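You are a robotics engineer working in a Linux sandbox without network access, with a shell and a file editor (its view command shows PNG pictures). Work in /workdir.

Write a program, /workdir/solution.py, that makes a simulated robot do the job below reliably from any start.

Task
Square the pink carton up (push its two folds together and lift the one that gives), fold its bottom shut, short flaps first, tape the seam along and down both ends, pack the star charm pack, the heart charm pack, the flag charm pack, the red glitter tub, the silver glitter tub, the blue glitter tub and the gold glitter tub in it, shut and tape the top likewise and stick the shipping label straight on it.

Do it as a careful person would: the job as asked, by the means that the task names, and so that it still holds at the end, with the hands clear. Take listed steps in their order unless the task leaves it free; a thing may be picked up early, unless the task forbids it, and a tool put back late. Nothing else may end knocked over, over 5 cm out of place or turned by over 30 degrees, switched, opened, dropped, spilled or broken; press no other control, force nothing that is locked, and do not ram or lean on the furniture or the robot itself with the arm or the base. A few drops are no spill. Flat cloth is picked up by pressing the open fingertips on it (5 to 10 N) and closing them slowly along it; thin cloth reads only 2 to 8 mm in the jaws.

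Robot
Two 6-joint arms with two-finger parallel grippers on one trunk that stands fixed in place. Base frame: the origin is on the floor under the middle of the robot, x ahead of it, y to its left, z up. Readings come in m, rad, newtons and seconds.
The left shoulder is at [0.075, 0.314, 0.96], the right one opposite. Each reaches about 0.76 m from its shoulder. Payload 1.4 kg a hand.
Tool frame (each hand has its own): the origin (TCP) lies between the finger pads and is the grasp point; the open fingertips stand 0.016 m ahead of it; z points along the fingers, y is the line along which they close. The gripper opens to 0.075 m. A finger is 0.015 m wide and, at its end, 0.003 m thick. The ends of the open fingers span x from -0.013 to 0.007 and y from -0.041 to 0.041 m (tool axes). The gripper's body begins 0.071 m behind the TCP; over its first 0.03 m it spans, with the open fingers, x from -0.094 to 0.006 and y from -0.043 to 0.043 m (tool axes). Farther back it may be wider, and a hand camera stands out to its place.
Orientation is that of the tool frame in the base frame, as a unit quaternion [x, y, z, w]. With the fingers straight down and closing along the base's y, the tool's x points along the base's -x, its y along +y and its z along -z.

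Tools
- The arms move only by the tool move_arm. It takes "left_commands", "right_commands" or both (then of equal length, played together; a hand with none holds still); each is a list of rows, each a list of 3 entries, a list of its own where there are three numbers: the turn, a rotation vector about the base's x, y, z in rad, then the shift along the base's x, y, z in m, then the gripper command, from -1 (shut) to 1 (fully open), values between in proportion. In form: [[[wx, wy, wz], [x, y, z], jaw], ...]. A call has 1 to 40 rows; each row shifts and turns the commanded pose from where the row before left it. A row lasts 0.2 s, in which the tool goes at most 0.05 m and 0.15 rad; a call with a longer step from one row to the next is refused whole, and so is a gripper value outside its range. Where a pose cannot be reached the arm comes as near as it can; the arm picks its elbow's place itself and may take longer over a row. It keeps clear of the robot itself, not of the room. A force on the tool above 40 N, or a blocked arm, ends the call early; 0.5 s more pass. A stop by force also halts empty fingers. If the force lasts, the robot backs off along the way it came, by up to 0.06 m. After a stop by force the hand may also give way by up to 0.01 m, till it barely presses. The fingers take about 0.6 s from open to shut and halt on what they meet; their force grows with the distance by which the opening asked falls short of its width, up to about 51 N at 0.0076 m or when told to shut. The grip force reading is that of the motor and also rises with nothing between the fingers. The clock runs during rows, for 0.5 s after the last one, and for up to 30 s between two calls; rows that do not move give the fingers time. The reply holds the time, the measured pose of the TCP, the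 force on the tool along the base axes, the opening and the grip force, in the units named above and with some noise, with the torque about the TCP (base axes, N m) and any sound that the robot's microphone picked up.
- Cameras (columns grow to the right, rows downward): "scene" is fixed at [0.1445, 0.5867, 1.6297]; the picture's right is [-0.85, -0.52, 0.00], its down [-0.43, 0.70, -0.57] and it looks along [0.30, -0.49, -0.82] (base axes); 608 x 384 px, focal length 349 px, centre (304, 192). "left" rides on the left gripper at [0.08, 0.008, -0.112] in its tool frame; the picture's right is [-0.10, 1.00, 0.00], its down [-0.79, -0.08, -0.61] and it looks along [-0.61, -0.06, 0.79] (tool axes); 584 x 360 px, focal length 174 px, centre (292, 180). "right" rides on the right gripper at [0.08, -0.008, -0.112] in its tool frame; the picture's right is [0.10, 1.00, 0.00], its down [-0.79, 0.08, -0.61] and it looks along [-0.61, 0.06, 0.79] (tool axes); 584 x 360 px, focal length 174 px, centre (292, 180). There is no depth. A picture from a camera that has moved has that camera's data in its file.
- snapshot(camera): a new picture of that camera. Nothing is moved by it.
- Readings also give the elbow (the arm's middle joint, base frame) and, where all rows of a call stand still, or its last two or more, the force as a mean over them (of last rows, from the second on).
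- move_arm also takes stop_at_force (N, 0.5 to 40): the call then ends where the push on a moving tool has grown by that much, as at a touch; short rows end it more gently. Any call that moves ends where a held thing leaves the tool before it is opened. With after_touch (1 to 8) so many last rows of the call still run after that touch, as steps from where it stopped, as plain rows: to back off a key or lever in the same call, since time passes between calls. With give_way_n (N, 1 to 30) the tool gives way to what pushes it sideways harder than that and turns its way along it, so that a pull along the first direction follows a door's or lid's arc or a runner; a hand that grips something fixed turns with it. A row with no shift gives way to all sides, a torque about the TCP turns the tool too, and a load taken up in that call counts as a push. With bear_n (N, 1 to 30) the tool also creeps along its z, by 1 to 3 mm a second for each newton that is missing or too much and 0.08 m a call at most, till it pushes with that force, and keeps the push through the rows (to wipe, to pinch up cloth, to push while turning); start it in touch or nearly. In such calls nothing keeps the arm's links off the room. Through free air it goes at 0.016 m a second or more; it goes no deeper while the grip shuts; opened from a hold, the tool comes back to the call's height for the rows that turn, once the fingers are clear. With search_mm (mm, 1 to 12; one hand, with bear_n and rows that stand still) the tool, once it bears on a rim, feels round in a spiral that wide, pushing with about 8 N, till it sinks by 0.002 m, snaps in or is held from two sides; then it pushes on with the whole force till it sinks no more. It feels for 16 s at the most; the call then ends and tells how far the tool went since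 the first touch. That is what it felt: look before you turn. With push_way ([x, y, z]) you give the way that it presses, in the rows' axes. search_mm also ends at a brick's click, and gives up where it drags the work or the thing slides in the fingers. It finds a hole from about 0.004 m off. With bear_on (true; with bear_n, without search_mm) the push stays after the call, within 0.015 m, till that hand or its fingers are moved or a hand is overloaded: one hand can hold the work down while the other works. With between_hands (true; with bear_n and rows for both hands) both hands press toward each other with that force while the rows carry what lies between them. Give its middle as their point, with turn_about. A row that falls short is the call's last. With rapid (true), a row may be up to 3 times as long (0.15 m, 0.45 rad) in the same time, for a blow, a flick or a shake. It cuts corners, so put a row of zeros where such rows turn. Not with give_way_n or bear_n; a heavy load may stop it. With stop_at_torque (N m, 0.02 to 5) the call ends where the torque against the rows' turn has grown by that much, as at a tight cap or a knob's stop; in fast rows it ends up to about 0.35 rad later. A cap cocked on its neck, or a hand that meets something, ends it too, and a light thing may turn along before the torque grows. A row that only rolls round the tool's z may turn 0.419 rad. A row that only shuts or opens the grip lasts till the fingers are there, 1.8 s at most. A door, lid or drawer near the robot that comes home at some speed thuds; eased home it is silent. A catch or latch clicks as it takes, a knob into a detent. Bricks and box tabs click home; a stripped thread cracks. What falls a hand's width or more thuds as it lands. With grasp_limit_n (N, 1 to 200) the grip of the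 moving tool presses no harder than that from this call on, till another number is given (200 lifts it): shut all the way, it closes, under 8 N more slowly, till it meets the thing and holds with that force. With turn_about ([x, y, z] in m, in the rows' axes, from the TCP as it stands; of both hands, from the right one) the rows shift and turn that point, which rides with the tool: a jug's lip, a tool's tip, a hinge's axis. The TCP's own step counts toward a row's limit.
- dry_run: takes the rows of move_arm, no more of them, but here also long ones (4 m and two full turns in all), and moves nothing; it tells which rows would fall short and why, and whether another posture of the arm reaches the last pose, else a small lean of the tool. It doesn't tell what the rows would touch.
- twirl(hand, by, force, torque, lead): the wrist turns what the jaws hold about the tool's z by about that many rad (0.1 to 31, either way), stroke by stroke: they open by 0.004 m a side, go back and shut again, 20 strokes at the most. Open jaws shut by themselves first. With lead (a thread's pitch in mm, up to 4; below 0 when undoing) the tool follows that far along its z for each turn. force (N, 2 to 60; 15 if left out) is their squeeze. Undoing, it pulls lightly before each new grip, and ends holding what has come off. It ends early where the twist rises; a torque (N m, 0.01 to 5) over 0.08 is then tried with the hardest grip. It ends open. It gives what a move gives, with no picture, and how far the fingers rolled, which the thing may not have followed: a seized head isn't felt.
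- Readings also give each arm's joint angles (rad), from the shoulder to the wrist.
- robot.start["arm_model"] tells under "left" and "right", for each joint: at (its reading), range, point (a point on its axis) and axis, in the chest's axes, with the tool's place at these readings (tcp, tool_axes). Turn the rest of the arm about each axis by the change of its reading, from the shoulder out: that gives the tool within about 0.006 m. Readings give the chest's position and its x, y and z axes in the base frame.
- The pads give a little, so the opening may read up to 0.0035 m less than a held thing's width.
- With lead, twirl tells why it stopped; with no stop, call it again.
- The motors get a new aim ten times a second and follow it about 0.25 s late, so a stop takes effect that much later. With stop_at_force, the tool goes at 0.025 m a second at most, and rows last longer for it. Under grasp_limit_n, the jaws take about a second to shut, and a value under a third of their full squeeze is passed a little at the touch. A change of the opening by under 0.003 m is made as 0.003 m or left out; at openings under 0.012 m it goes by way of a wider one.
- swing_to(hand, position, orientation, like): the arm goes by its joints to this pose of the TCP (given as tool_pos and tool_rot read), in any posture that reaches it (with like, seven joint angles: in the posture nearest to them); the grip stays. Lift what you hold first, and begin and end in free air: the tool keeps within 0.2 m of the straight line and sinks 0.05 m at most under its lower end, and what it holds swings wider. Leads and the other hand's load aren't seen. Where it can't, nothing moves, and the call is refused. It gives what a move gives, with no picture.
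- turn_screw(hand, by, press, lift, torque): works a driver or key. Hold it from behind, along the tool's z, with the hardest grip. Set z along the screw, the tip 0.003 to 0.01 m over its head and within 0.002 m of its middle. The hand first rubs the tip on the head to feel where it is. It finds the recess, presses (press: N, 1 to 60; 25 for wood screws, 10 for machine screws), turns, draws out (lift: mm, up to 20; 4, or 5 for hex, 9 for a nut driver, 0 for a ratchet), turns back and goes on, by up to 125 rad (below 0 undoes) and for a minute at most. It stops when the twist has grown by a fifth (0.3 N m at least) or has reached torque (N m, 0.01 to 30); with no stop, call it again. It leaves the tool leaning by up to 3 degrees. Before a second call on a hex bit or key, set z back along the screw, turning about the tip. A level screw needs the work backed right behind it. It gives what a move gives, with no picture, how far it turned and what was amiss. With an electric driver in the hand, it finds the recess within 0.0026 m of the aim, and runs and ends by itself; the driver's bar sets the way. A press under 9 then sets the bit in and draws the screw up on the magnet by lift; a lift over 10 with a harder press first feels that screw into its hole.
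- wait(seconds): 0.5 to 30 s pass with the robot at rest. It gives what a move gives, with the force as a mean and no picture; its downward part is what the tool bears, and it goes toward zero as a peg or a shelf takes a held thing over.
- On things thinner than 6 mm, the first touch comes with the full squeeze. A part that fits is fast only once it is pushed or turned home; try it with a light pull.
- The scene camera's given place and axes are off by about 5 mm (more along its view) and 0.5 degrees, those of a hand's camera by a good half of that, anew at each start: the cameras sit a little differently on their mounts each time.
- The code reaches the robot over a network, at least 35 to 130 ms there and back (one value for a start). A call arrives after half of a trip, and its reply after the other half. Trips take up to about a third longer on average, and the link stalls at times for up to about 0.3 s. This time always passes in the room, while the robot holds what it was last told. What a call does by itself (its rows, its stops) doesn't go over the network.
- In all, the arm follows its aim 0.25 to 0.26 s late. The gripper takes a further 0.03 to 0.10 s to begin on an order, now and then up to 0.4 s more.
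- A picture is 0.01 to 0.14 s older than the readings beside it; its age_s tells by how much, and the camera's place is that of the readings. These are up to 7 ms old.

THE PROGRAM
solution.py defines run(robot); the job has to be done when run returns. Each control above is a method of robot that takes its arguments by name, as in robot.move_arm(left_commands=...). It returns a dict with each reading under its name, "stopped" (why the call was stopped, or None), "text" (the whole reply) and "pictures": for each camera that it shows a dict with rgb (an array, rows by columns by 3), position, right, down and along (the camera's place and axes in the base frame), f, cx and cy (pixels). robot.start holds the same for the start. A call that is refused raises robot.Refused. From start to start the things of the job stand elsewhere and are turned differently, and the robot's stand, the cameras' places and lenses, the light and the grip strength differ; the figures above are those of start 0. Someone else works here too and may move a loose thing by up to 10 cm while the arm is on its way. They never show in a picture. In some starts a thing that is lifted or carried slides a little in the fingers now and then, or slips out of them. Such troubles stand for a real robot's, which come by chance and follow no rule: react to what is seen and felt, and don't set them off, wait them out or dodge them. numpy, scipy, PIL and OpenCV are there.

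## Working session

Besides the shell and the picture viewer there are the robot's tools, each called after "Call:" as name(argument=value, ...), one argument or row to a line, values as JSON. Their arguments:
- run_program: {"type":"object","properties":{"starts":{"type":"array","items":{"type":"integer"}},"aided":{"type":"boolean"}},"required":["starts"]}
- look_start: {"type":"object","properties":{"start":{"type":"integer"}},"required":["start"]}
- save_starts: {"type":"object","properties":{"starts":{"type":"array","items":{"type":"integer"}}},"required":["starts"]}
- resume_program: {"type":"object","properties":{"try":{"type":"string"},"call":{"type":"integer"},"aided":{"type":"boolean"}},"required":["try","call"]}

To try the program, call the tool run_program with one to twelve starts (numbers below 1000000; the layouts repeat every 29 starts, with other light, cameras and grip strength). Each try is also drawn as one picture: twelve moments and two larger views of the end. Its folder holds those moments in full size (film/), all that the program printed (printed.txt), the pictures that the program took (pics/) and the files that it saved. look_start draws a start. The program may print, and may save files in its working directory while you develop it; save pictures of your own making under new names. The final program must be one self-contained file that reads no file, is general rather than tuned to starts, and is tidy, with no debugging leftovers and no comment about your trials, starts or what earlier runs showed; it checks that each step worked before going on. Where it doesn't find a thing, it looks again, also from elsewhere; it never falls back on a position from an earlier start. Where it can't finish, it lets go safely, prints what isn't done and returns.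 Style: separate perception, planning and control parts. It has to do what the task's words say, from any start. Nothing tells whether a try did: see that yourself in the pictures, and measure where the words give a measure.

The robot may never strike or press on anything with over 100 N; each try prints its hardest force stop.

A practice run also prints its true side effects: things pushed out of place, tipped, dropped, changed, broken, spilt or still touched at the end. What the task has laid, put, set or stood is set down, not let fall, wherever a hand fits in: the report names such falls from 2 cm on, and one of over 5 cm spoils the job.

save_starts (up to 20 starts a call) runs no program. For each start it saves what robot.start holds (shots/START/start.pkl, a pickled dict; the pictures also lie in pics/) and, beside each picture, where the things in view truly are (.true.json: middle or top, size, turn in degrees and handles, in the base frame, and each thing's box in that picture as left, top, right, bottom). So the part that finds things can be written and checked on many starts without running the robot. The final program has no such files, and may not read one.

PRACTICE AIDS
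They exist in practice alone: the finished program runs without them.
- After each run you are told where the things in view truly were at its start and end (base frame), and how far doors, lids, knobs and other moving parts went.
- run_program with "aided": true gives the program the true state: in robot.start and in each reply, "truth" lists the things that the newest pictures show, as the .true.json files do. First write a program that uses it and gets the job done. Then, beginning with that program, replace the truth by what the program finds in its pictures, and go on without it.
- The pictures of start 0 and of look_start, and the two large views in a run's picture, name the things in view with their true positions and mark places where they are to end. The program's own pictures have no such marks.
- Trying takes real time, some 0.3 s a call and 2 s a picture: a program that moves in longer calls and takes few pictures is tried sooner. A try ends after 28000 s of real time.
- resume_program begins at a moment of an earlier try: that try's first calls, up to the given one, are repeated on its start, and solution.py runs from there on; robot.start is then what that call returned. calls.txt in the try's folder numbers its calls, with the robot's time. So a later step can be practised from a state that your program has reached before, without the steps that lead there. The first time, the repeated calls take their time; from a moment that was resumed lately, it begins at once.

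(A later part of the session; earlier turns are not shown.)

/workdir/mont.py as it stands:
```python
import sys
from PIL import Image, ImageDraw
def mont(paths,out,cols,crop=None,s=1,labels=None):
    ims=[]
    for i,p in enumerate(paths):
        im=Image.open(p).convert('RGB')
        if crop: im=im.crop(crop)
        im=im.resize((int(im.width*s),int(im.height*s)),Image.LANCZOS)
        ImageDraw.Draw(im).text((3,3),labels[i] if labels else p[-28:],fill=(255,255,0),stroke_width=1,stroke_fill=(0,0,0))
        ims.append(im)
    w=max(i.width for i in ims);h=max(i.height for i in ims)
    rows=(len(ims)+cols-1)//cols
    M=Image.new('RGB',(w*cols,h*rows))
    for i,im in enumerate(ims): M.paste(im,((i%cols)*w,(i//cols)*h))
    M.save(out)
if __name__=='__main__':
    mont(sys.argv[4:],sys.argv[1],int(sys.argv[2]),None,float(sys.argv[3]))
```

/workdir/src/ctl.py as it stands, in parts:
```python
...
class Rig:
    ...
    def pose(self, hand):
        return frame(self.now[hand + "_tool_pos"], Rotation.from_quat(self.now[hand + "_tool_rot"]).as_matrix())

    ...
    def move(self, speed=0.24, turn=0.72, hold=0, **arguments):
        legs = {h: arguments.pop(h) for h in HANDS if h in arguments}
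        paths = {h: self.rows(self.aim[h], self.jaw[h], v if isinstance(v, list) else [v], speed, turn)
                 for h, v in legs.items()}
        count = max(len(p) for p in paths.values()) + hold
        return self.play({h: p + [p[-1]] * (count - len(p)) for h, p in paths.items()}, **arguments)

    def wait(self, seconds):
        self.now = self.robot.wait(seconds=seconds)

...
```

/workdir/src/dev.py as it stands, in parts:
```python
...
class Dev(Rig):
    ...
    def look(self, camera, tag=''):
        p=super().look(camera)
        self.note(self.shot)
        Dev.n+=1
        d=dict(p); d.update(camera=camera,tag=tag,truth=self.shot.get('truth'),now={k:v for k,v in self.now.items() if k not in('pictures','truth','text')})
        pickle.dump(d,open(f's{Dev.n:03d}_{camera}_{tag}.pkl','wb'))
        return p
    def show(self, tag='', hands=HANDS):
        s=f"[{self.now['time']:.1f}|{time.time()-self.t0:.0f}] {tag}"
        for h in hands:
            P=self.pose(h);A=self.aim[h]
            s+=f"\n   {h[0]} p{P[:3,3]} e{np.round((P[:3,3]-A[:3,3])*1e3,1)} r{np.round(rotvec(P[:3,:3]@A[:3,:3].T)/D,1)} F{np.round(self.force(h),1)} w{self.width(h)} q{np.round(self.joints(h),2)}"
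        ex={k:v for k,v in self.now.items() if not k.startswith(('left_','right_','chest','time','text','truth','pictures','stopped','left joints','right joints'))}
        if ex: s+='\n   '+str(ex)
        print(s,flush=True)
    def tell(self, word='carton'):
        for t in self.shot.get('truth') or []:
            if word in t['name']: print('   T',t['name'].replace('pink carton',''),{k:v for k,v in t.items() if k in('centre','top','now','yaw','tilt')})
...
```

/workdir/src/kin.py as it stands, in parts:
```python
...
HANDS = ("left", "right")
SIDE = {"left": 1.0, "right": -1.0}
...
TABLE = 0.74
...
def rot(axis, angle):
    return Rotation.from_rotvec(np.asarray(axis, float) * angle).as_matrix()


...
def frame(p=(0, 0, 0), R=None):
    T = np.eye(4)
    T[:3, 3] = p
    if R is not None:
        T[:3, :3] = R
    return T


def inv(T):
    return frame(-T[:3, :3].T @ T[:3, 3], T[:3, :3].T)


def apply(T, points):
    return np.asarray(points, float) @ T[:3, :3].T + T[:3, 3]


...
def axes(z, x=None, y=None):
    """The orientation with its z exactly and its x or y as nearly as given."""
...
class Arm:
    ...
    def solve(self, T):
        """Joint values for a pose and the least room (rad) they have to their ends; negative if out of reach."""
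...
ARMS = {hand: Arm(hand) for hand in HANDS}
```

```bash
cd /workdir; ls runs/004_start0/pics/*png | tr '\n' ' '; python3 -c "
from mont import *
import glob
f=sorted(glob.glob('runs/004_start0/pics/*right.png'))[1:]
mont([f[i] for i in (0,1,2,3,4,7)],'v/a.png',2,(0,0,584,270),1.6)
f=sorted(glob.glob('runs/004_start0/pics/*left.png'))[1:]
mont([f[i] for i in (0,1,2,3)],'v/b.png',2,(0,0,584,270),1.6)
"
```

```text
runs/004_start0/pics/000_left.png runs/004_start0/pics/000_right.png runs/004_start0/pics/000_scene.png runs/004_start0/pics/002_right.png runs/004_start0/pics/003_left.png runs/004_start0/pics/005_right.png runs/004_start0/pics/006_left.png runs/004_start0/pics/009_right.png runs/004_start0/pics/010_left.png runs/004_start0/pics/012_right.png runs/004_start0/pics/013_left.png runs/004_start0/pics/015_right.png runs/004_start0/pics/016_left.png runs/004_start0/pics/019_right.png runs/004_start0/pics/020_left.png runs/004_start0/pics/022_right.png runs/004_start0/pics/023_left.png runs/004_start0/pics/026_right.png runs/004_start0/pics/027_left.png runs/004_start0/pics/028_scene.png 
```

View /workdir/v/a.png

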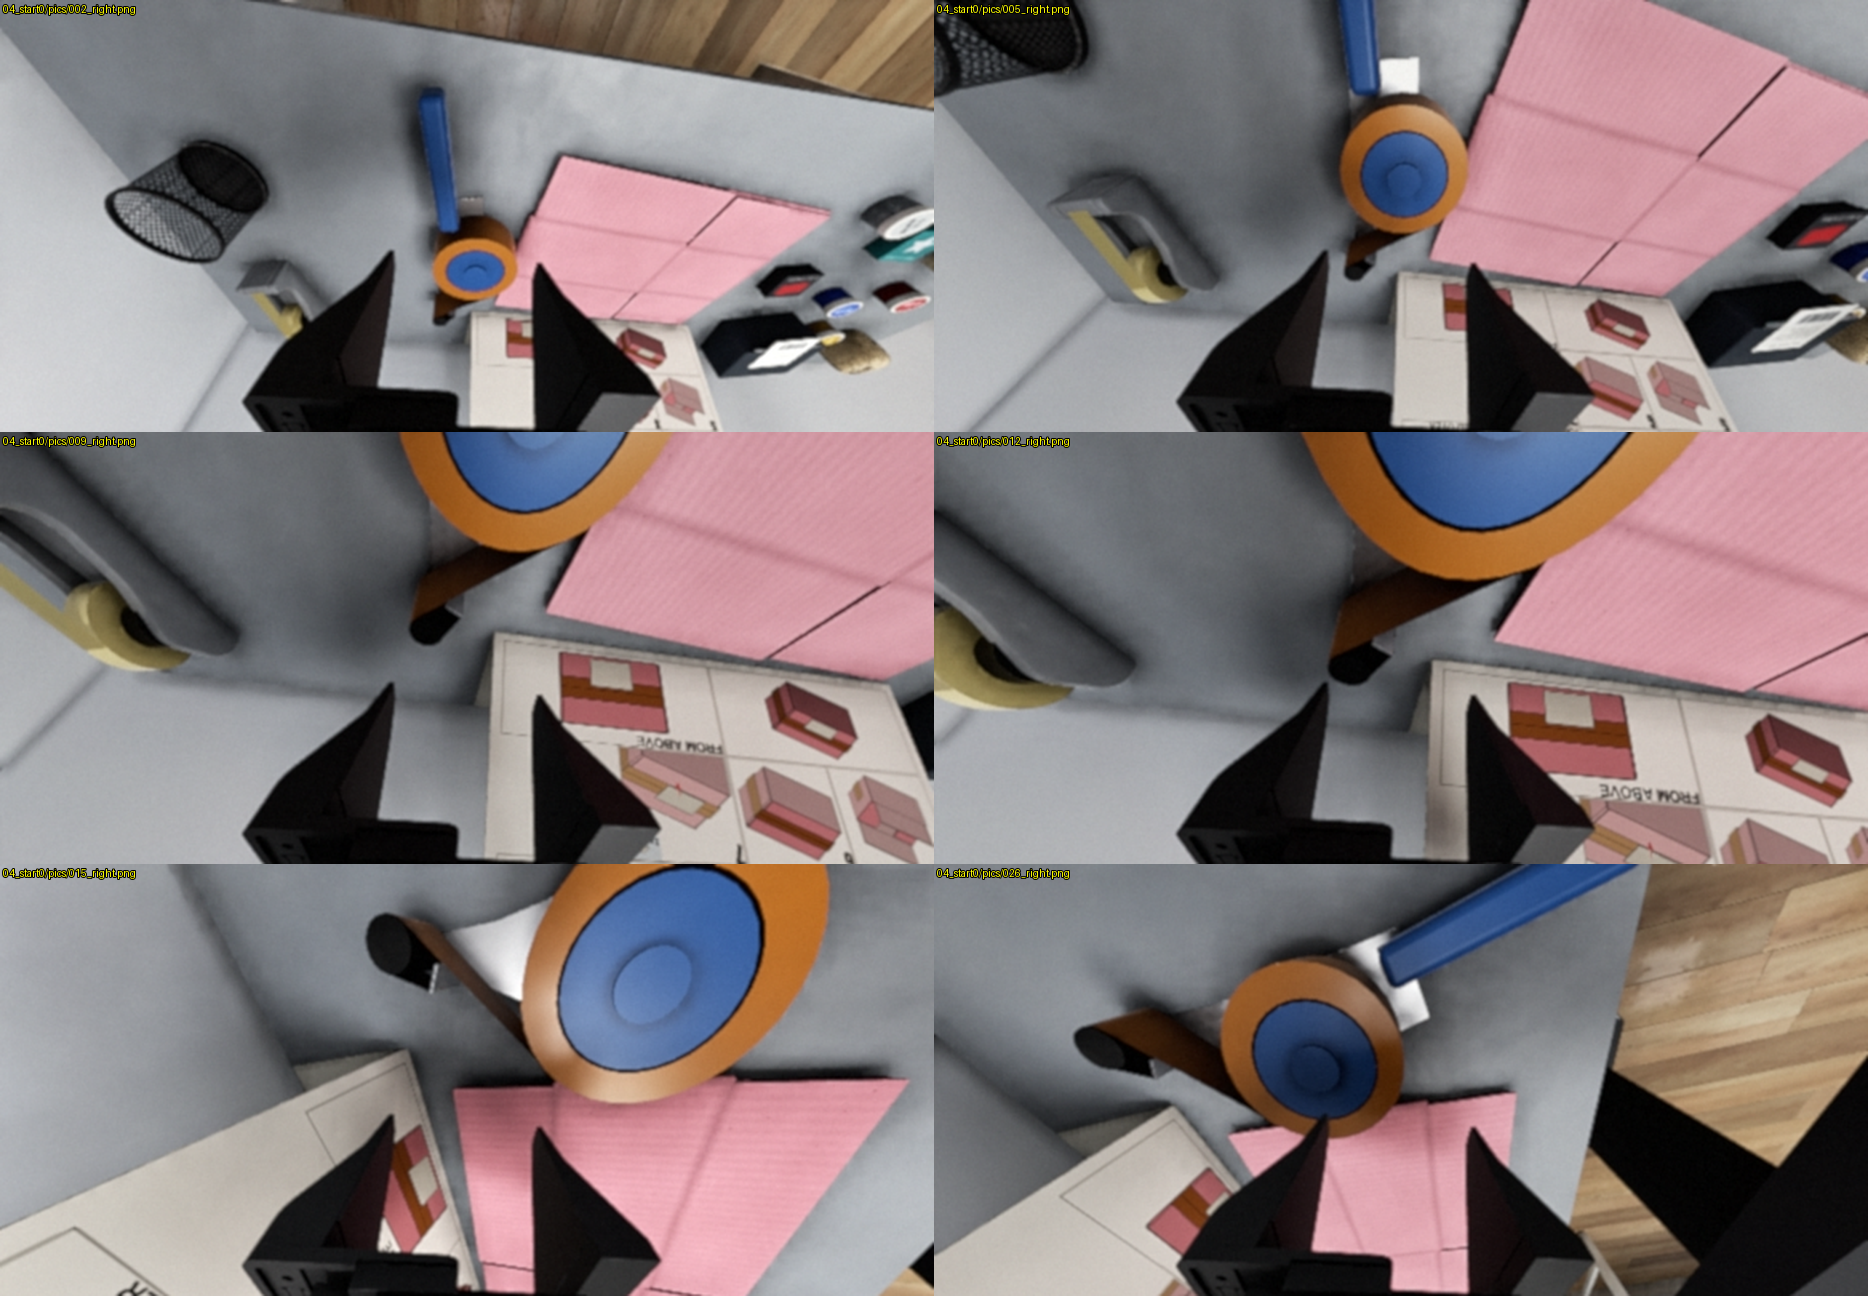

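View /workdir/v/b.png

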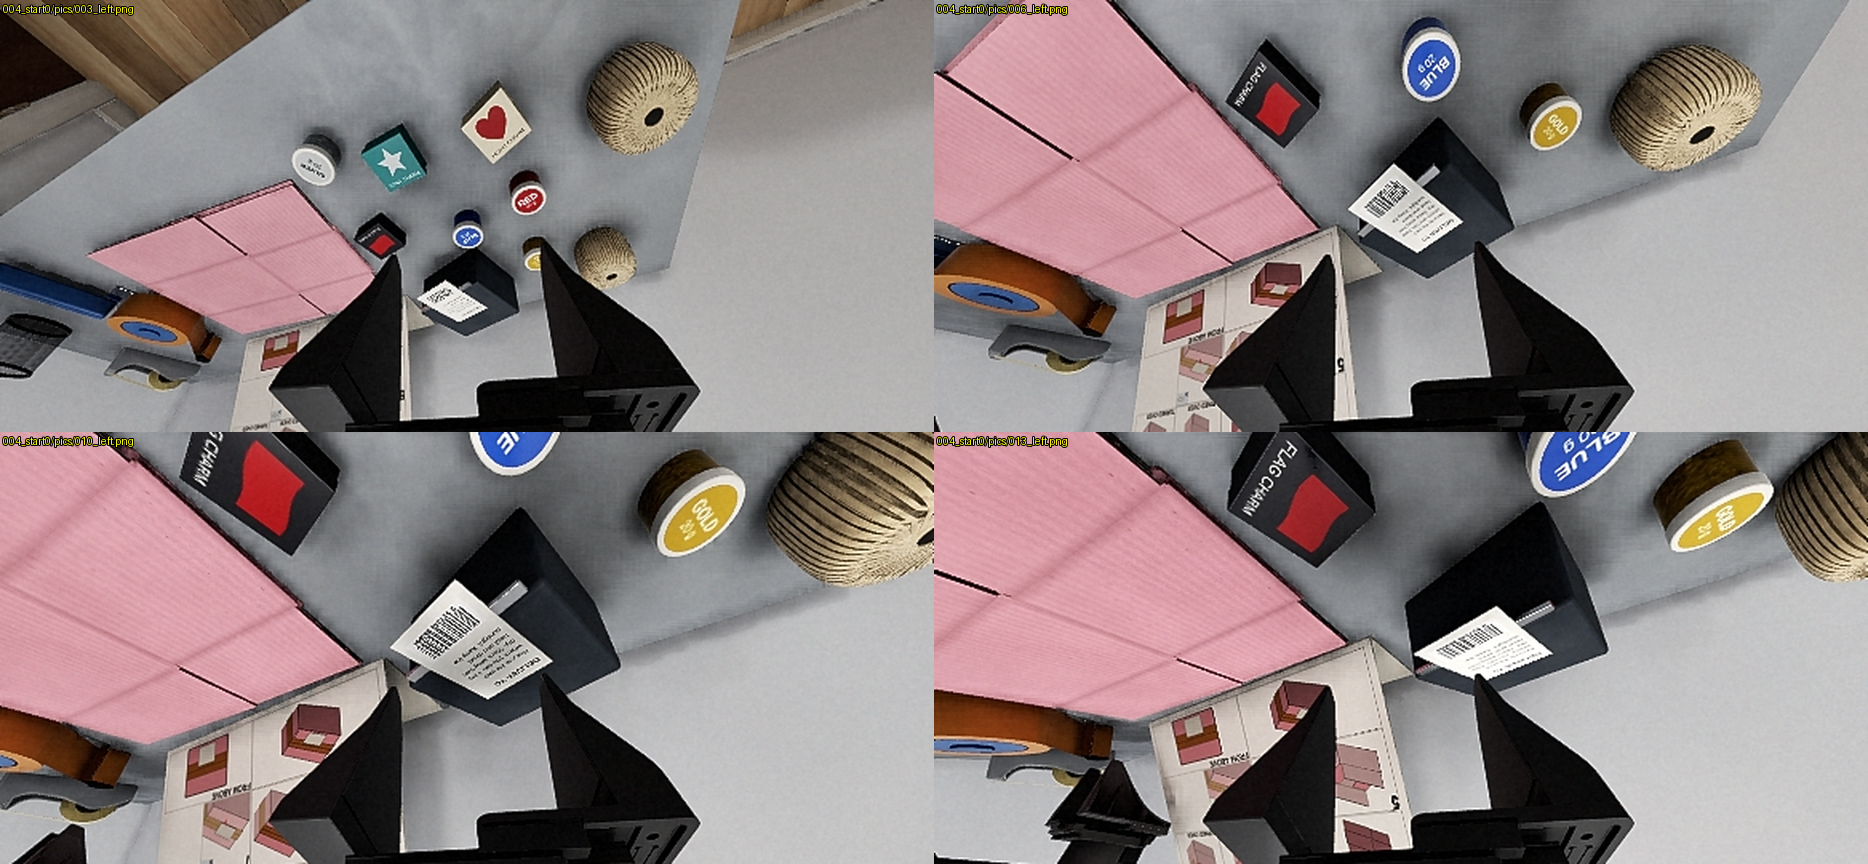

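```bash
cd /workdir; cat >> src/dev.py <<'E'
def tool(p,yaw=0,pitch=0,roll=0,spin=0):
    return frame(p,rot(Z,yaw*D)@rot(Y,-pitch*D)@rot(X,roll*D)@DOWN@rot(Z,spin*D))
def tip(p,**k):
    T=tool(p,**k); return T@frame([0.003,0,-0.016])
def startno():
    return int(os.getcwd().split('start')[-1].split('_')[0])
E
cat > solution.py <<'E'
import sys; sys.path.insert(0,'/workdir/src')
from dev import *
def run(robot):
    g=Dev(robot)
    ins=g.truth['pink carton inside']; yaw=(ins['yaw']+90)
    C=frame(ins['top'][:2]+[TABLE],rot(Z,yaw*D))@frame([0.045,0,0])
    P=lambda y,z,x=0: apply(C,[x,y,z])
    L=lambda y,z: tip(P(y,z),yaw=yaw,roll=-30,pitch=15)
    R=lambda y,z: tip(P(y,z),yaw=yaw,roll=25,pitch=10)
    g.move(left=(L(0.13,0.06),-1),right=(R(-0.278,0.08),-1)); g.show('above')
    g.look('left');g.look('right')
    g.move(left=L(0.13,-0.003),right=R(-0.278,-0.003),speed=0.1,hold=2); g.show('down')
    g.look('left');g.look('right')
    g.move(left=L(0.108,-0.003),right=R(-0.256,-0.003),speed=0.04,hold=2); g.show('touch')
    g.look('scene'); g.tell('wall')
    for a in (10,20,30,45,60,75,90):
        y=-0.11-0.148*np.cos(a*D)+0.008; z=0.148*np.sin(a*D)-0.006
        g.move(left=L(0.108,-0.003),right=R(y,z),speed=0.08); g.show('a%d'%a)
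        g.look('scene'); g.tell('wall')
    g.move(left=L(0.14,0.05),right=R(-0.17,0.2)); g.wait(1)
    g.look('scene'); g.tell()
E
```

```text
(no output)
```

Call:
run_program(
  starts=[9],
  aided=true,
)

```text
start 9: the program ran to its end; ended at 17 s after 25 calls; force stops 0; side effects: none; picture: runs/005_start9/film.png
truly, at the start (base frame, m): pink carton middle [0.495, -0.134, 0.742], turned -87.0 degrees; star charm pack middle [0.41, 0.022, 0.753], turned 94.0 degrees; pink carton inside top [0.45, -0.136, 0.818], turned -87.0 degrees; heart charm pack middle [0.57, 0.234, 0.753], turned -142.0 degrees; flag charm pack middle [0.549, 0.045, 0.753], turned 98.0 degrees; red glitter tub middle [0.565, 0.123, 0.758], turned -38.0 degrees; silver glitter tub middle [0.457, 0.229, 0.758], turned -145.0 degrees; blue glitter tub middle [0.371, 0.196, 0.758], turned -102.0 degrees; gold glitter tub middle [0.399, 0.103, 0.758], turned -121.0 degrees; shipping label middle [0.647, 0.134, 0.815], turned -93.0 degrees; pink carton left bottom flap middle [0.408, -0.103, 0.748], turned to 0.0 degrees (shut 90.0, open 0.0); ball of twine middle [0.45, 0.35, 0.775], turned 40.0 degrees; pink carton front bottom flap middle [0.406, -0.138, 0.742], turned to 0.0 degrees (shut 90.0, open 0.0); pink carton left wall middle [0.493, -0.099, 0.748], turned to 2.0 degrees (shut 90.0, open 0.0); pink carton back bottom flap middle [0.413, -0.288, 0.751], turned to 0.0 degrees (shut 90.0, open 0.0); pink carton left top flap middle [0.578, -0.094, 0.748], turned to 0.0 degrees (shut 90.0, open 0.0)
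truly, at the end (base frame, m): pink carton middle [0.495, -0.129, 0.742], turned -87.0 degrees; star charm pack middle [0.41, 0.022, 0.753], turned 94.0 degrees; pink carton inside top [0.45, -0.132, 0.818], turned -87.0 degrees; heart charm pack middle [0.57, 0.234, 0.753], turned -142.0 degrees; flag charm pack middle [0.549, 0.045, 0.753], turned 98.0 degrees; red glitter tub middle [0.565, 0.123, 0.758], turned -38.0 degrees; silver glitter tub middle [0.457, 0.229, 0.758], turned -145.0 degrees; blue glitter tub middle [0.371, 0.196, 0.758], turned -102.0 degrees; gold glitter tub middle [0.399, 0.103, 0.758], turned -121.0 degrees; shipping label middle [0.647, 0.134, 0.815], turned -93.0 degrees; pink carton left wall middle [0.493, -0.094, 0.748], turned to 2.0 degrees (shut 90.0, open 0.0); pink carton left bottom flap middle [0.408, -0.099, 0.748], turned to 0.0 degrees (shut 90.0, open 0.0); pink carton left top flap middle [0.578, -0.09, 0.748], turned to 0.0 degrees (shut 90.0, open 0.0); pink carton front bottom flap middle [0.406, -0.134, 0.742], turned to 0.0 degrees (shut 90.0, open 0.0); pink carton front top flap middle [0.583, -0.125, 0.742], turned to 0.0 degrees (shut 90.0, open 0.0); pink carton back wall middle [0.503, -0.279, 0.751], turned to 178.0 degrees (shut 90.0, open 0.0)
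truly, parts that move: pink carton left bottom flap turns from 90 (shut) to 0 (open) degrees: 0 at the start, 0 to 0 on the way, 0 at the end; pink carton front bottom flap turns from 90 (shut) to 0 (open) degrees: 0 at the start, 0 to 0 on the way, 0 at the end; pink carton left wall turns from 90 (shut) to 0 (open) degrees: 2 at the start, 2 to 2 on the way, 2 at the end; pink carton back bottom flap turns from 90 (shut) to 0 (open) degrees: 0 at the start, 0 to 0 on the way, 0 at the end; pink carton left top flap turns from 90 (shut) to 0 (open) degrees: 0 at the start, 0 to 0 on the way, 0 at the end; pink carton back wall turns from 90 (shut) to 0 (open) degrees: 178 at the start, 178 to 178 on the way, 178 at the end; pink carton right wall turns from 90 (shut) to 0 (open) degrees: 2 at the start, 2 to 2 on the way, 2 at the end; pink carton right bottom flap turns from 90 (shut) to 0 (open) degrees: -0 at the start, -0 to -0 on the way, -0 at the end
, 'now': 2.0}
   T  left wall {'centre': [0.493, -0.094, 0.748], 'now': 2.0}
   T  back wall {'centre': [0.503, -0.279, 0.751], 'now': 178.0}
[10.7|22] a45
   l p[ 0.4777 -0.0021  0.7553] e[-4.7 16.   5.7] r[ 2.5  1.5 -0.1] F[-3.9 16.6 21.4] w0.0 q[0.49 0.95 1.43 0.31 1.28 0.54]
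   r p[ 0.5022 -0.3508  0.8493] e[ 1.6 -3.7 -3.1] r[-0.8 -0.5  0.5] F[ 3.6 -2.2 -1.3] w0.0 q[-0.25  0.9   1.09  1.12  1.12 -0.35]
   T  left wall {'centre': [0.493, -0.094, 0.748], 'now': 2.0}
   T  right wall {'centre': [0.504, -0.314, 0.744], 'now': 2.0}
   T  back wall {'centre': [0.503, -0.279, 0.751], 'now': 178.0}
[11.9|25] a60
   l p[ 0.4778 -0.002   0.7553] e[-4.6 16.1  5.7] r[ 2.5  1.5 -0.1] F[-3.7 17.  22.8] w0.0 q[0.49 0.95 1.43 0.31 1.28 0.54]
   r p[ 0.5005 -0.3193  0.8737] e[ 1.5 -2.9 -2.2] r[-0.7 -0.5  0.6] F[ 6.9 -1.4  0.3] w0.0 q[-0.18  0.83  1.12  1.13  1.12 -0.27]
   T  left wall {'centre': [0.493, -0.094, 0.748], 'now': 2.0}
   T  right wall {'centre': [0.504, -0.314, 0.744], 'now': 2.0}
   T  back wall {'centre': [0.503, -0.279, 0.751], 'now': 178.0}
[13.1|29] a75
   l p[ 0.4778 -0.002   0.7553] e[-4.6 16.1  5.7] r[2.7 1.5 0.1] F[-4.  15.9 22.2] w0.0 q[0.49 0.95 1.43 0.31 1.28 0.54]
   r p[ 0.4971 -0.2817  0.8891] e[-0.1 -0.9 -1.6] r[-0.3  0.2  0.7] F[ 7.1 -1.7  0.5] w0.0 q[-0.11  0.78  1.15  1.13  1.12 -0.19]
   T  left wall {'centre': [0.493, -0.094, 0.748], 'now': 2.0}
   T  back wall {'centre': [0.503, -0.279, 0.751], 'now': 178.0}
   T  right wall {'centre': [0.504, -0.314, 0.744], 'now': 2.0}
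[14.3|32] a90
   l p[ 0.4778 -0.002   0.7553] e[-4.6 16.1  5.7] r[2.7 1.5 0.1] F[-4.3 16.8 22.2] w0.0 q[0.49 0.95 1.43 0.31 1.28 0.54]
   r p[ 0.4932 -0.2425  0.8961] e[-2.   0.   0.3] r[0.2 0.5 0.8] F[ 5.7 -0.9 -0.3] w0.0 q[-0.03  0.74  1.2   1.08  1.12 -0.1 ]
   T  left wall {'centre': [0.493, -0.094, 0.748], 'now': 2.0}
   T  back wall {'centre': [0.503, -0.279, 0.751], 'now': 178.0}
   T  right wall {'centre': [0.504, -0.314, 0.744], 'now': 2.0}
   T  {'centre': [0.495, -0.129, 0.742], 'yaw': -87.0, 'tilt': 0}
   T  inside {'top': [0.45, -0.132, 0.818], 'yaw': -87.0}
   T  left wall {'centre': [0.493, -0.094, 0.748], 'now': 2.0}
   T  left bottom flap {'centre': [0.408, -0.099, 0.748], 'now': 0.0}
   T  left top flap {'centre': [0.578, -0.09, 0.748], 'now': 0.0}
   T  front bottom flap {'centre': [0.406, -0.134, 0.742], 'now': 0.0}
   T  front top flap {'centre': [0.583, -0.125, 0.742], 'now': 0.0}
   T  back wall {'centre': [0.503, -0.279, 0.751], 'now': 178.0}
```

```bash
cd /workdir; head -12 runs/005_start9/printed.txt; ls runs/005_start9/pics/*png | tr '\n' ' '; python3 -c "
from mont import *
import glob
f=sorted(glob.glob('runs/005_start9/pics/*.png'))[3:]
mont(f[2:6],'v/a.png',2,None,1.3)"
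```

```text
[2.6|4] above
   l p[0.4793 0.0074 0.8145] e[-1.9  3.6  1.9] r[ 0.7 -0.1  0.1] F[-4.8  1.6  0.9] w0.0 q[0.47 0.8  1.47 0.39 1.25 0.52]
   r p[ 0.5108 -0.4218  0.8345] e[ 6.4 -3.5  0.7] r[-2.2 -1.3 -1.3] F[-4.9  0.6 -0.3] w0.0 q[-0.38  1.06  0.83  1.24  1.13 -0.45]
[4.7|8] down
   l p[0.477  0.0071 0.7561] e[-4.2  3.3  6.5] r[ 0.3  1.  -0.1] F[-5.   7.5 12.1] w0.0 q[0.46 0.93 1.5  0.25 1.24 0.53]
   r p[ 0.5006 -0.4172  0.7557] e[-3.8  1.1  4.9] r[-0.4  1.  -0.4] F[-1.1  0.2  2.8] w0.0 q[-0.38  1.17  0.96  1.06  1.12 -0.47]
[6.3|12] touch
   l p[ 0.4779 -0.0021  0.7552] e[-4.5 16.   5.6] r[ 2.4  1.5 -0.1] F[-5.3 17.7 21.4] w0.0 q[0.49 0.95 1.43 0.31 1.28 0.54]
   r p[ 0.5008 -0.4127  0.755 ] e[ -2.4 -16.4   4.2] r[-3.6  0.1  0.6] F[  1.6 -11.4  11.9] w0.0 q[-0.36  1.12  1.04  0.99  1.16 -0.47]
   T  right wall {'centre': [0.504, -0.319, 0.744], 'now': 2.0}
   T  left wall {'centre': [0.493, -0.099, 0.748], 'now': 2.0}
   T  back wall {'centre': [0.502, -0.284, 0.751], 'now': 178.0}
runs/005_start9/pics/000_left.png runs/005_start9/pics/000_right.png runs/005_start9/pics/000_scene.png runs/005_start9/pics/002_left.png runs/005_start9/pics/003_right.png runs/005_start9/pics/005_left.png runs/005_start9/pics/006_right.png runs/005_start9/pics/009_scene.png runs/005_start9/pics/011_scene.png runs/005_start9/pics/013_scene.png runs/005_start9/pics/015_scene.png runs/005_start9/pics/017_scene.png runs/005_start9/pics/019_scene.png runs/005_start9/pics/021_scene.png runs/005_start9/pics/023_scene.png runs/005_start9/pics/026_scene.png 
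```

View /workdir/v/a.png

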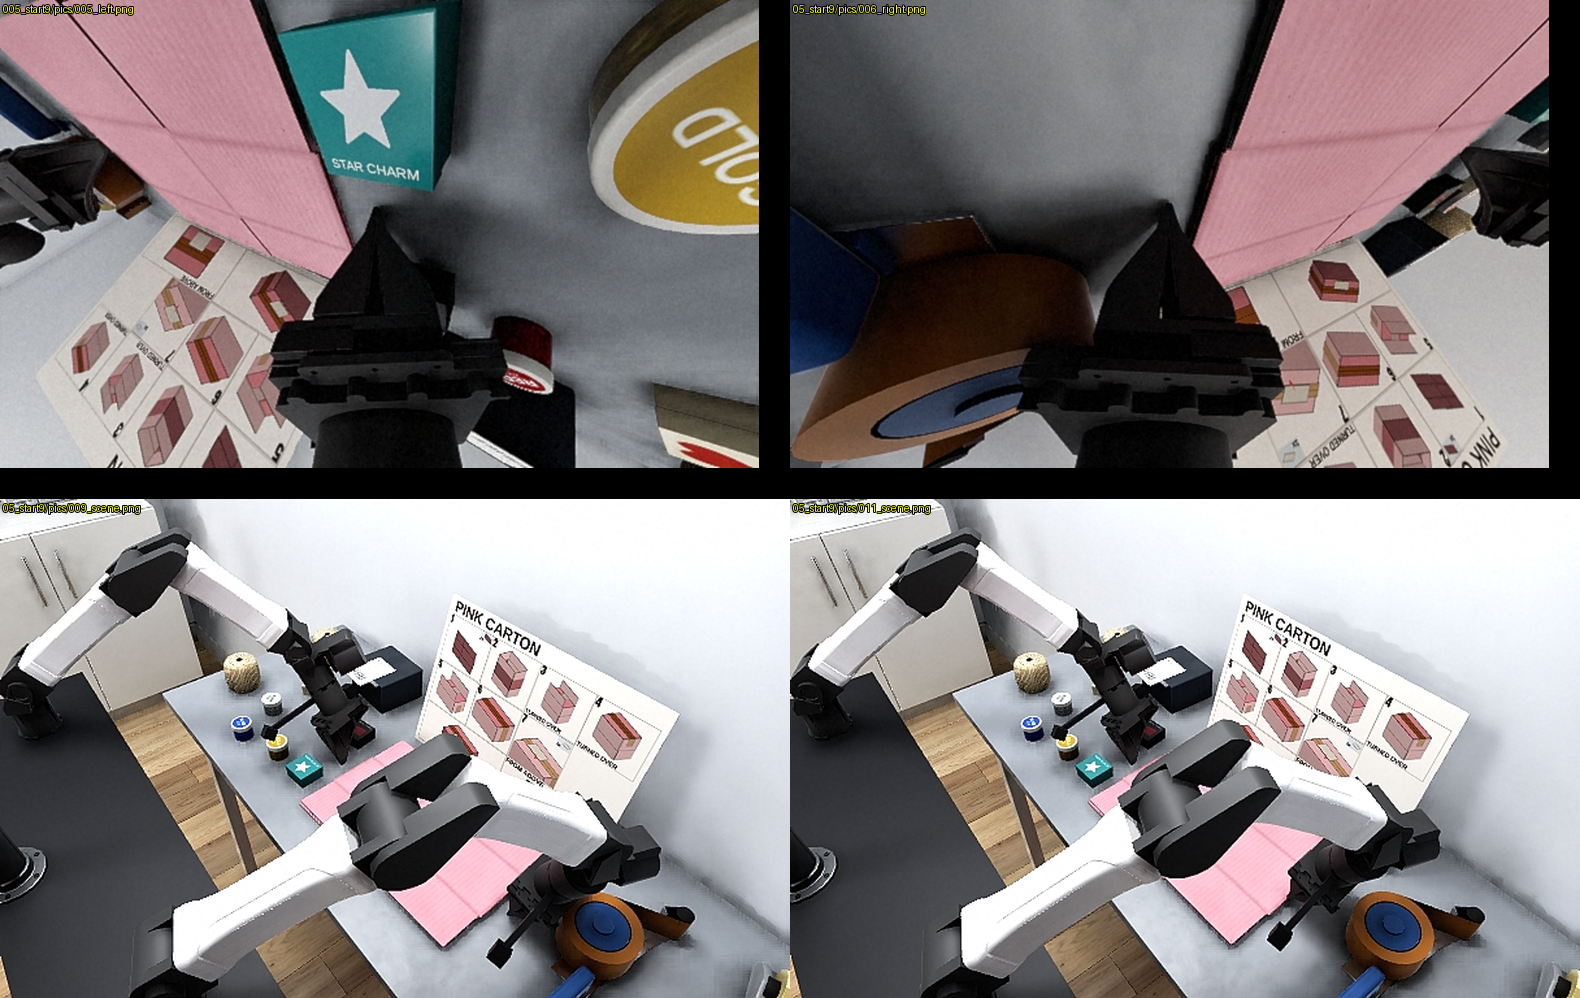

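```bash
cd /workdir; python3 - <<'E'
s=open('src/ctl.py').read()
s=s.replace('''    def wait(self''','''    def sweep(self, hand, goal, speed=0.24, turn=0.72):
        """Poses from the commanded one to a goal along a straight line in joint space."""
        arm = ARMS[hand]
        a, b = arm.solve(self.aim[hand])[0], arm.solve(goal)[0]
        steps = 1
        while True:
            poses = [self.aim[hand]] + [arm.pose(a + (b - a) * (i + 1) / steps) for i in range(steps - 1)] + [goal]
            if all(d <= 0.2 * speed and r <= 0.2 * turn for d, r in map(gap, poses, poses[1:])):
                return poses[1:]
            steps += 1

    def wait(self''')
open('src/ctl.py','w').write(s)
E
cat > solution.py <<'E'
import sys; sys.path.insert(0,'/workdir/src')
from dev import *
def views(h,C,n,rng):
    s=SIDE[h]; CAM=frame([0.08,0.008*s,-0.112],axes([-0.61,-0.06*s,0.79],x=[-0.10*s,1,0]))
    pts=apply(C,[[x,y,0] for x in(-.125,0,.125) for y in(.11,-.07,-.258)])
    out=[]
    while len(out)<n:
        q=rng.uniform([-1,-.3,.5,-1.3,.3,-1.9],[1.2,1.3,2.4,1.4,2.8,1.9])
        T=ARMS[h].pose(q); p=T[:3,3]; W=T@CAM
        if not(0.9<p[2]<1.15 and 0.25<p[0]<0.52 and W[2,3]>0.88): continue
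        ys=[(p[1]+0.07)*s,(W[1,3]+0.07)*s]
        if min(ys)<0.07: continue
        c=apply(inv(W),pts)
        if c[:,2].min()<0.05: continue
        u=c[:,0]/c[:,2]*174+292; v=c[:,1]/c[:,2]*174+180
        ok=(u>5)&(u<579)&(v>5)&(v<355)&((v<165+0.9*np.maximum(abs(u-292)-20,0)))
        if ok.sum()>=8: out.append(q)
    order=[out.pop(int(np.argmin([np.abs(q-[0,0.2,1.6,1.3,1.57,0]).sum() for q in out])))]
    while out: order.append(out.pop(int(np.argmin([np.abs(q-order[-1]).max() for q in out]))))
    return [ARMS[h].pose(q) for q in order]
def run(robot):
    g=Dev(robot)
    ins=g.truth['pink carton inside']; yaw=(ins['yaw']+90)
    C=frame(ins['top'][:2]+[TABLE],rot(Z,yaw*D))@frame([0.045,0,0])
    rng=np.random.default_rng(1)
    V={h:views(h,C,22,rng) for h in HANDS}
    g.move(left=-1,right=-1)
    for a,b in zip(V['left'],V['right']):
        g.move(left=g.sweep('left',a),right=g.sweep('right',b),hold=1)
        g.look('left');g.look('right')
    g.look('scene'); g.show()
E
```

```text
(no output)
```

Call:
run_program(
  starts=[10,6,39],
  aided=true,
)

```text
start 10: the program ran to its end; ended at 63 s after 68 calls; force stops 0; side effects: none; picture: runs/006_start10/film.png
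truly, at the start (base frame, m): pink carton middle [0.525, -0.135, 0.742], turned -90.0 degrees; star charm pack middle [0.608, 0.064, 0.753], turned 97.0 degrees; pink carton inside top [0.48, -0.135, 0.818], turned -90.0 degrees; heart charm pack middle [0.48, 0.141, 0.753], turned 152.0 degrees; flag charm pack middle [0.499, 0.049, 0.753], turned 60.0 degrees; red glitter tub middle [0.576, 0.169, 0.758], turned -143.0 degrees; silver glitter tub middle [0.391, 0.151, 0.758], turned -126.0 degrees; blue glitter tub middle [0.662, 0.222, 0.758], turned -32.0 degrees; gold glitter tub middle [0.388, 0.042, 0.758], turned 94.0 degrees; shipping label middle [0.673, 0.12, 0.815], turned -90.0 degrees; pink carton left bottom flap middle [0.44, -0.1, 0.748], turned to 0.0 degrees (shut 90.0, open 0.0); pink carton front bottom flap middle [0.436, -0.135, 0.742], turned to 0.0 degrees (shut 90.0, open 0.0); pink carton back bottom flap middle [0.436, -0.285, 0.751], turned to 0.0 degrees (shut 90.0, open 0.0); ball of twine middle [0.5, 0.35, 0.775], turned 40.0 degrees; pink carton left wall middle [0.525, -0.1, 0.748], turned to 2.0 degrees (shut 90.0, open 0.0); pink carton right bottom flap middle [0.44, -0.32, 0.744], turned to -0.0 degrees (shut 90.0, open 0.0)
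truly, at the end (base frame, m): pink carton middle [0.525, -0.135, 0.742], turned -90.0 degrees; star charm pack middle [0.608, 0.064, 0.753], turned 97.0 degrees; pink carton inside top [0.48, -0.135, 0.818], turned -90.0 degrees; heart charm pack middle [0.48, 0.141, 0.753], turned 152.0 degrees; flag charm pack middle [0.499, 0.049, 0.753], turned 60.0 degrees; red glitter tub middle [0.576, 0.169, 0.758], turned -143.0 degrees; silver glitter tub middle [0.391, 0.151, 0.758], turned -126.0 degrees; blue glitter tub middle [0.662, 0.222, 0.758], turned -32.0 degrees; gold glitter tub middle [0.388, 0.042, 0.758], turned 94.0 degrees; shipping label middle [0.673, 0.12, 0.815], turned -90.0 degrees; ball of twine middle [0.5, 0.35, 0.775], turned 40.0 degrees; ball of twine middle [0.71, 0.32, 0.775], turned 0.0 degrees; label feeder middle [0.711, 0.12, 0.777], turned -90.0 degrees; pink carton back wall middle [0.525, -0.285, 0.751], turned to 178.0 degrees (shut 90.0, open 0.0); pink carton right wall middle [0.525, -0.32, 0.744], turned to 2.0 degrees (shut 90.0, open 0.0); pink carton back bottom flap middle [0.436, -0.285, 0.751], turned to 0.0 degrees (shut 90.0, open 0.0)
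truly, parts that move: pink carton left bottom flap turns from 90 (shut) to 0 (open) degrees: 0 at the start, 0 to 0 on the way, 0 at the end; pink carton front bottom flap turns from 90 (shut) to 0 (open) degrees: 0 at the start, 0 to 0 on the way, 0 at the end; pink carton back bottom flap turns from 90 (shut) to 0 (open) degrees: 0 at the start, 0 to 0 on the way, 0 at the end; pink carton left wall turns from 90 (shut) to 0 (open) degrees: 2 at the start, 2 to 2 on the way, 2 at the end; pink carton right bottom flap turns from 90 (shut) to 0 (open) degrees: -0 at the start, -0 to -0 on the way, -0 at the end; pink carton back wall turns from 90 (shut) to 0 (open) degrees: 178 at the start, 178 to 178 on the way, 178 at the end; pink carton right wall turns from 90 (shut) to 0 (open) degrees: 2 at the start, 2 to 2 on the way, 2 at the end; pink carton right top flap turns from 90 (shut) to 0 (open) degrees: -0 at the start, -0 to -0 on the way, -0 at the end
[62.3|160] 
   l p[0.4984 0.2456 1.0444] e[ 0.7  0.7 -3.3] r[0.2 0.2 0.5] F[ 3.9 -0.3 -1. ] w0.0 q[-0.19  0.07  2.36 -0.74  0.41 -1.31]
   r p[ 0.4948 -0.3506  1.1054] e[ 0.4 -0.8 -3.9] r[ 0.2  1.3 -0.4] F[ 4.4 -4.3  1.2] w0.0 q[-0.51  0.54  1.15  1.19  0.38  0.82]

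start 6: the program ran to its end; ended at 58 s after 68 calls; force stops 0; side effects: none; picture: runs/006_start6/film.png
truly, at the start (base frame, m): pink carton middle [0.425, -0.185, 0.742], turned -90.0 degrees; star charm pack middle [0.478, 0.131, 0.753], turned -69.0 degrees; pink carton inside top [0.38, -0.185, 0.818], turned -90.0 degrees; heart charm pack middle [0.355, 0.06, 0.753], turned -59.0 degrees; flag charm pack middle [0.457, -0.022, 0.753], turned -179.0 degrees; red glitter tub middle [0.265, -0.044, 0.758], turned -135.0 degrees; silver glitter tub middle [0.473, 0.048, 0.758], turned -3.0 degrees; blue glitter tub middle [0.278, 0.086, 0.758], turned 88.0 degrees; gold glitter tub middle [0.552, 0.169, 0.758], turned 70.0 degrees; shipping label middle [0.573, 0.07, 0.815], turned -90.0 degrees; pink carton left bottom flap middle [0.34, -0.15, 0.748], turned to 0.0 degrees (shut 90.0, open 0.0); pink carton front bottom flap middle [0.336, -0.185, 0.742], turned to 0.0 degrees (shut 90.0, open 0.0); pink carton left wall middle [0.425, -0.15, 0.748], turned to 2.0 degrees (shut 90.0, open 0.0); pink carton back bottom flap middle [0.336, -0.335, 0.751], turned to 0.0 degrees (shut 90.0, open 0.0); pink carton left top flap middle [0.51, -0.15, 0.748], turned to 0.0 degrees (shut 90.0, open 0.0); pink carton back wall middle [0.425, -0.335, 0.751], turned to 178.0 degrees (shut 90.0, open 0.0)
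truly, at the end (base frame, m): pink carton middle [0.425, -0.185, 0.742], turned -90.0 degrees; star charm pack middle [0.478, 0.131, 0.753], turned -69.0 degrees; pink carton inside top [0.38, -0.185, 0.818], turned -90.0 degrees; heart charm pack middle [0.355, 0.06, 0.753], turned -59.0 degrees; flag charm pack middle [0.457, -0.022, 0.753], turned -179.0 degrees; red glitter tub middle [0.265, -0.044, 0.758], turned -135.0 degrees; silver glitter tub middle [0.473, 0.048, 0.758], turned -3.0 degrees; blue glitter tub middle [0.278, 0.086, 0.758], turned 88.0 degrees; gold glitter tub middle [0.552, 0.169, 0.758], turned 70.0 degrees; shipping label middle [0.573, 0.07, 0.815], turned -90.0 degrees; blue tape gun middle [0.444, -0.576, 0.769], turned 10.0 degrees; pink carton right wall middle [0.425, -0.37, 0.744], turned to 2.0 degrees (shut 90.0, open 0.0); pink carton right bottom flap middle [0.34, -0.37, 0.744], turned to -0.0 degrees (shut 90.0, open 0.0); pink carton back wall middle [0.425, -0.335, 0.751], turned to 178.0 degrees (shut 90.0, open 0.0); pink carton back bottom flap middle [0.336, -0.335, 0.751], turned to 0.0 degrees (shut 90.0, open 0.0); pink carton right top flap middle [0.51, -0.37, 0.744], turned to -0.0 degrees (shut 90.0, open 0.0)
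truly, parts that move: pink carton left bottom flap turns from 90 (shut) to 0 (open) degrees: 0 at the start, 0 to 0 on the way, 0 at the end; pink carton front bottom flap turns from 90 (shut) to 0 (open) degrees: 0 at the start, 0 to 0 on the way, 0 at the end; pink carton left wall turns from 90 (shut) to 0 (open) degrees: 2 at the start, 2 to 2 on the way, 2 at the end; pink carton back bottom flap turns from 90 (shut) to 0 (open) degrees: 0 at the start, 0 to 0 on the way, 0 at the end; pink carton left top flap turns from 90 (shut) to 0 (open) degrees: 0 at the start, 0 to 0 on the way, 0 at the end; pink carton back wall turns from 90 (shut) to 0 (open) degrees: 178 at the start, 178 to 178 on the way, 178 at the end; pink carton back top flap turns from 90 (shut) to 0 (open) degrees: 0 at the start, 0 to 0 on the way, 0 at the end; pink carton front top flap turns from 90 (shut) to 0 (open) degrees: 0 at the start, 0 to 0 on the way, 0 at the end
[57.4|153] 
   l p[0.4991 0.2481 1.0462] e[ 1.4  3.2 -1.5] r[0.2 0.3 0.4] F[-0.5 -0.5  2.2] w0.0 q[-0.2   0.07  2.35 -0.71  0.4  -1.32]
   r p[ 0.385  -0.5051  0.9092] e[-0.8 -4.7 -0. ] r[-0.3  0.6 -0.2] F[-0.4  1.6 -1.1] w0.0 q[-0.81  0.54  1.51  1.27  0.75 -1.8 ]

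start 39: the program ran to its end; ended at 59 s after 68 calls; force stops 0; side effects: none; picture: runs/006_start39/film.png
truly, at the start (base frame, m): star charm pack middle [0.608, 0.064, 0.753], turned 97.0 degrees; pink carton inside top [0.48, -0.135, 0.818], turned -90.0 degrees; heart charm pack middle [0.48, 0.141, 0.753], turned 152.0 degrees; flag charm pack middle [0.499, 0.049, 0.753], turned 60.0 degrees; red glitter tub middle [0.576, 0.169, 0.758], turned -143.0 degrees; silver glitter tub middle [0.391, 0.151, 0.758], turned -126.0 degrees; blue glitter tub middle [0.662, 0.222, 0.758], turned -32.0 degrees; gold glitter tub middle [0.388, 0.042, 0.758], turned 94.0 degrees; shipping label middle [0.673, 0.12, 0.815], turned -90.0 degrees; pink carton left bottom flap middle [0.44, -0.1, 0.748], turned to 0.0 degrees (shut 90.0, open 0.0); pink carton front bottom flap middle [0.436, -0.135, 0.742], turned to 0.0 degrees (shut 90.0, open 0.0); pink carton left wall middle [0.525, -0.1, 0.748], turned to 2.0 degrees (shut 90.0, open 0.0); pink carton back bottom flap middle [0.436, -0.285, 0.751], turned to 0.0 degrees (shut 90.0, open 0.0); pink carton right bottom flap middle [0.44, -0.32, 0.744], turned to -0.0 degrees (shut 90.0, open 0.0); pink carton back wall middle [0.525, -0.285, 0.751], turned to 178.0 degrees (shut 90.0, open 0.0); pink carton left top flap middle [0.61, -0.1, 0.748], turned to 0.0 degrees (shut 90.0, open 0.0)
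truly, at the end (base frame, m): pink carton middle [0.525, -0.135, 0.742], turned -90.0 degrees; star charm pack middle [0.608, 0.064, 0.753], turned 97.0 degrees; pink carton inside top [0.48, -0.135, 0.818], turned -90.0 degrees; heart charm pack middle [0.48, 0.141, 0.753], turned 152.0 degrees; flag charm pack middle [0.499, 0.049, 0.753], turned 60.0 degrees; red glitter tub middle [0.576, 0.169, 0.758], turned -143.0 degrees; silver glitter tub middle [0.391, 0.151, 0.758], turned -126.0 degrees; blue glitter tub middle [0.662, 0.222, 0.758], turned -32.0 degrees; gold glitter tub middle [0.388, 0.042, 0.758], turned 94.0 degrees; shipping label middle [0.673, 0.12, 0.815], turned -90.0 degrees; ball of twine middle [0.5, 0.35, 0.775], turned 40.0 degrees; ball of twine middle [0.71, 0.32, 0.775], turned 0.0 degrees; label feeder middle [0.711, 0.12, 0.777], turned -90.0 degrees; pink carton back wall middle [0.525, -0.285, 0.751], turned to 178.0 degrees (shut 90.0, open 0.0); pink carton right wall middle [0.525, -0.32, 0.744], turned to 2.0 degrees (shut 90.0, open 0.0); pink carton back bottom flap middle [0.436, -0.285, 0.751], turned to 0.0 degrees (shut 90.0, open 0.0)
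truly, parts that move: pink carton left bottom flap turns from 90 (shut) to 0 (open) degrees: 0 at the start, 0 to 0 on the way, 0 at the end; pink carton front bottom flap turns from 90 (shut) to 0 (open) degrees: 0 at the start, 0 to 0 on the way, 0 at the end; pink carton left wall turns from 90 (shut) to 0 (open) degrees: 2 at the start, 2 to 2 on the way, 2 at the end; pink carton back bottom flap turns from 90 (shut) to 0 (open) degrees: 0 at the start, 0 to 0 on the way, 0 at the end; pink carton right bottom flap turns from 90 (shut) to 0 (open) degrees: -0 at the start, -0 to -0 on the way, -0 at the end; pink carton back wall turns from 90 (shut) to 0 (open) degrees: 178 at the start, 178 to 178 on the way, 178 at the end; pink carton left top flap turns from 90 (shut) to 0 (open) degrees: 0 at the start, 0 to 0 on the way, 0 at the end; pink carton right wall turns from 90 (shut) to 0 (open) degrees: 2 at the start, 2 to 2 on the way, 2 at the end
[58.3|147] 
   l p[0.4978 0.2476 1.0446] e[ 0.1  2.7 -3.1] r[0.1 0.2 0.5] F[ 4.7  0.6 -0.3] w0.0 q[-0.2   0.07  2.36 -0.73  0.4  -1.31]
   r p[ 0.493  -0.3518  1.1064] e[-1.4 -2.  -2.9] r[-0.2  1.  -0.2] F[-2.1  2.1 -2.4] w0.0 q[-0.51  0.55  1.14  1.21  0.38  0.8 ]
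```

```bash
cd /workdir; stat -c '%y %n' runs/006_start*/s001* runs/006_start*/s045*; python3 -c "
from mont import *
import glob
f=sorted(glob.glob('runs/006_start10/pics/*.png'))[3:]
mont(f[0:36:3],'v/a.png',3,None,0.9)"
```

```text
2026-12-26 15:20:56.921230893 +0000 runs/006_start10/s001_left_.pkl
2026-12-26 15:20:56.353834517 +0000 runs/006_start39/s001_left_.pkl
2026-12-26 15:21:00.583405402 +0000 runs/006_start6/s001_left_.pkl
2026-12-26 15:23:31.643577989 +0000 runs/006_start10/s045_scene_.pkl
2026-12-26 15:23:18.144156463 +0000 runs/006_start39/s045_scene_.pkl
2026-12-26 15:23:24.865721781 +0000 runs/006_start6/s045_scene_.pkl
```

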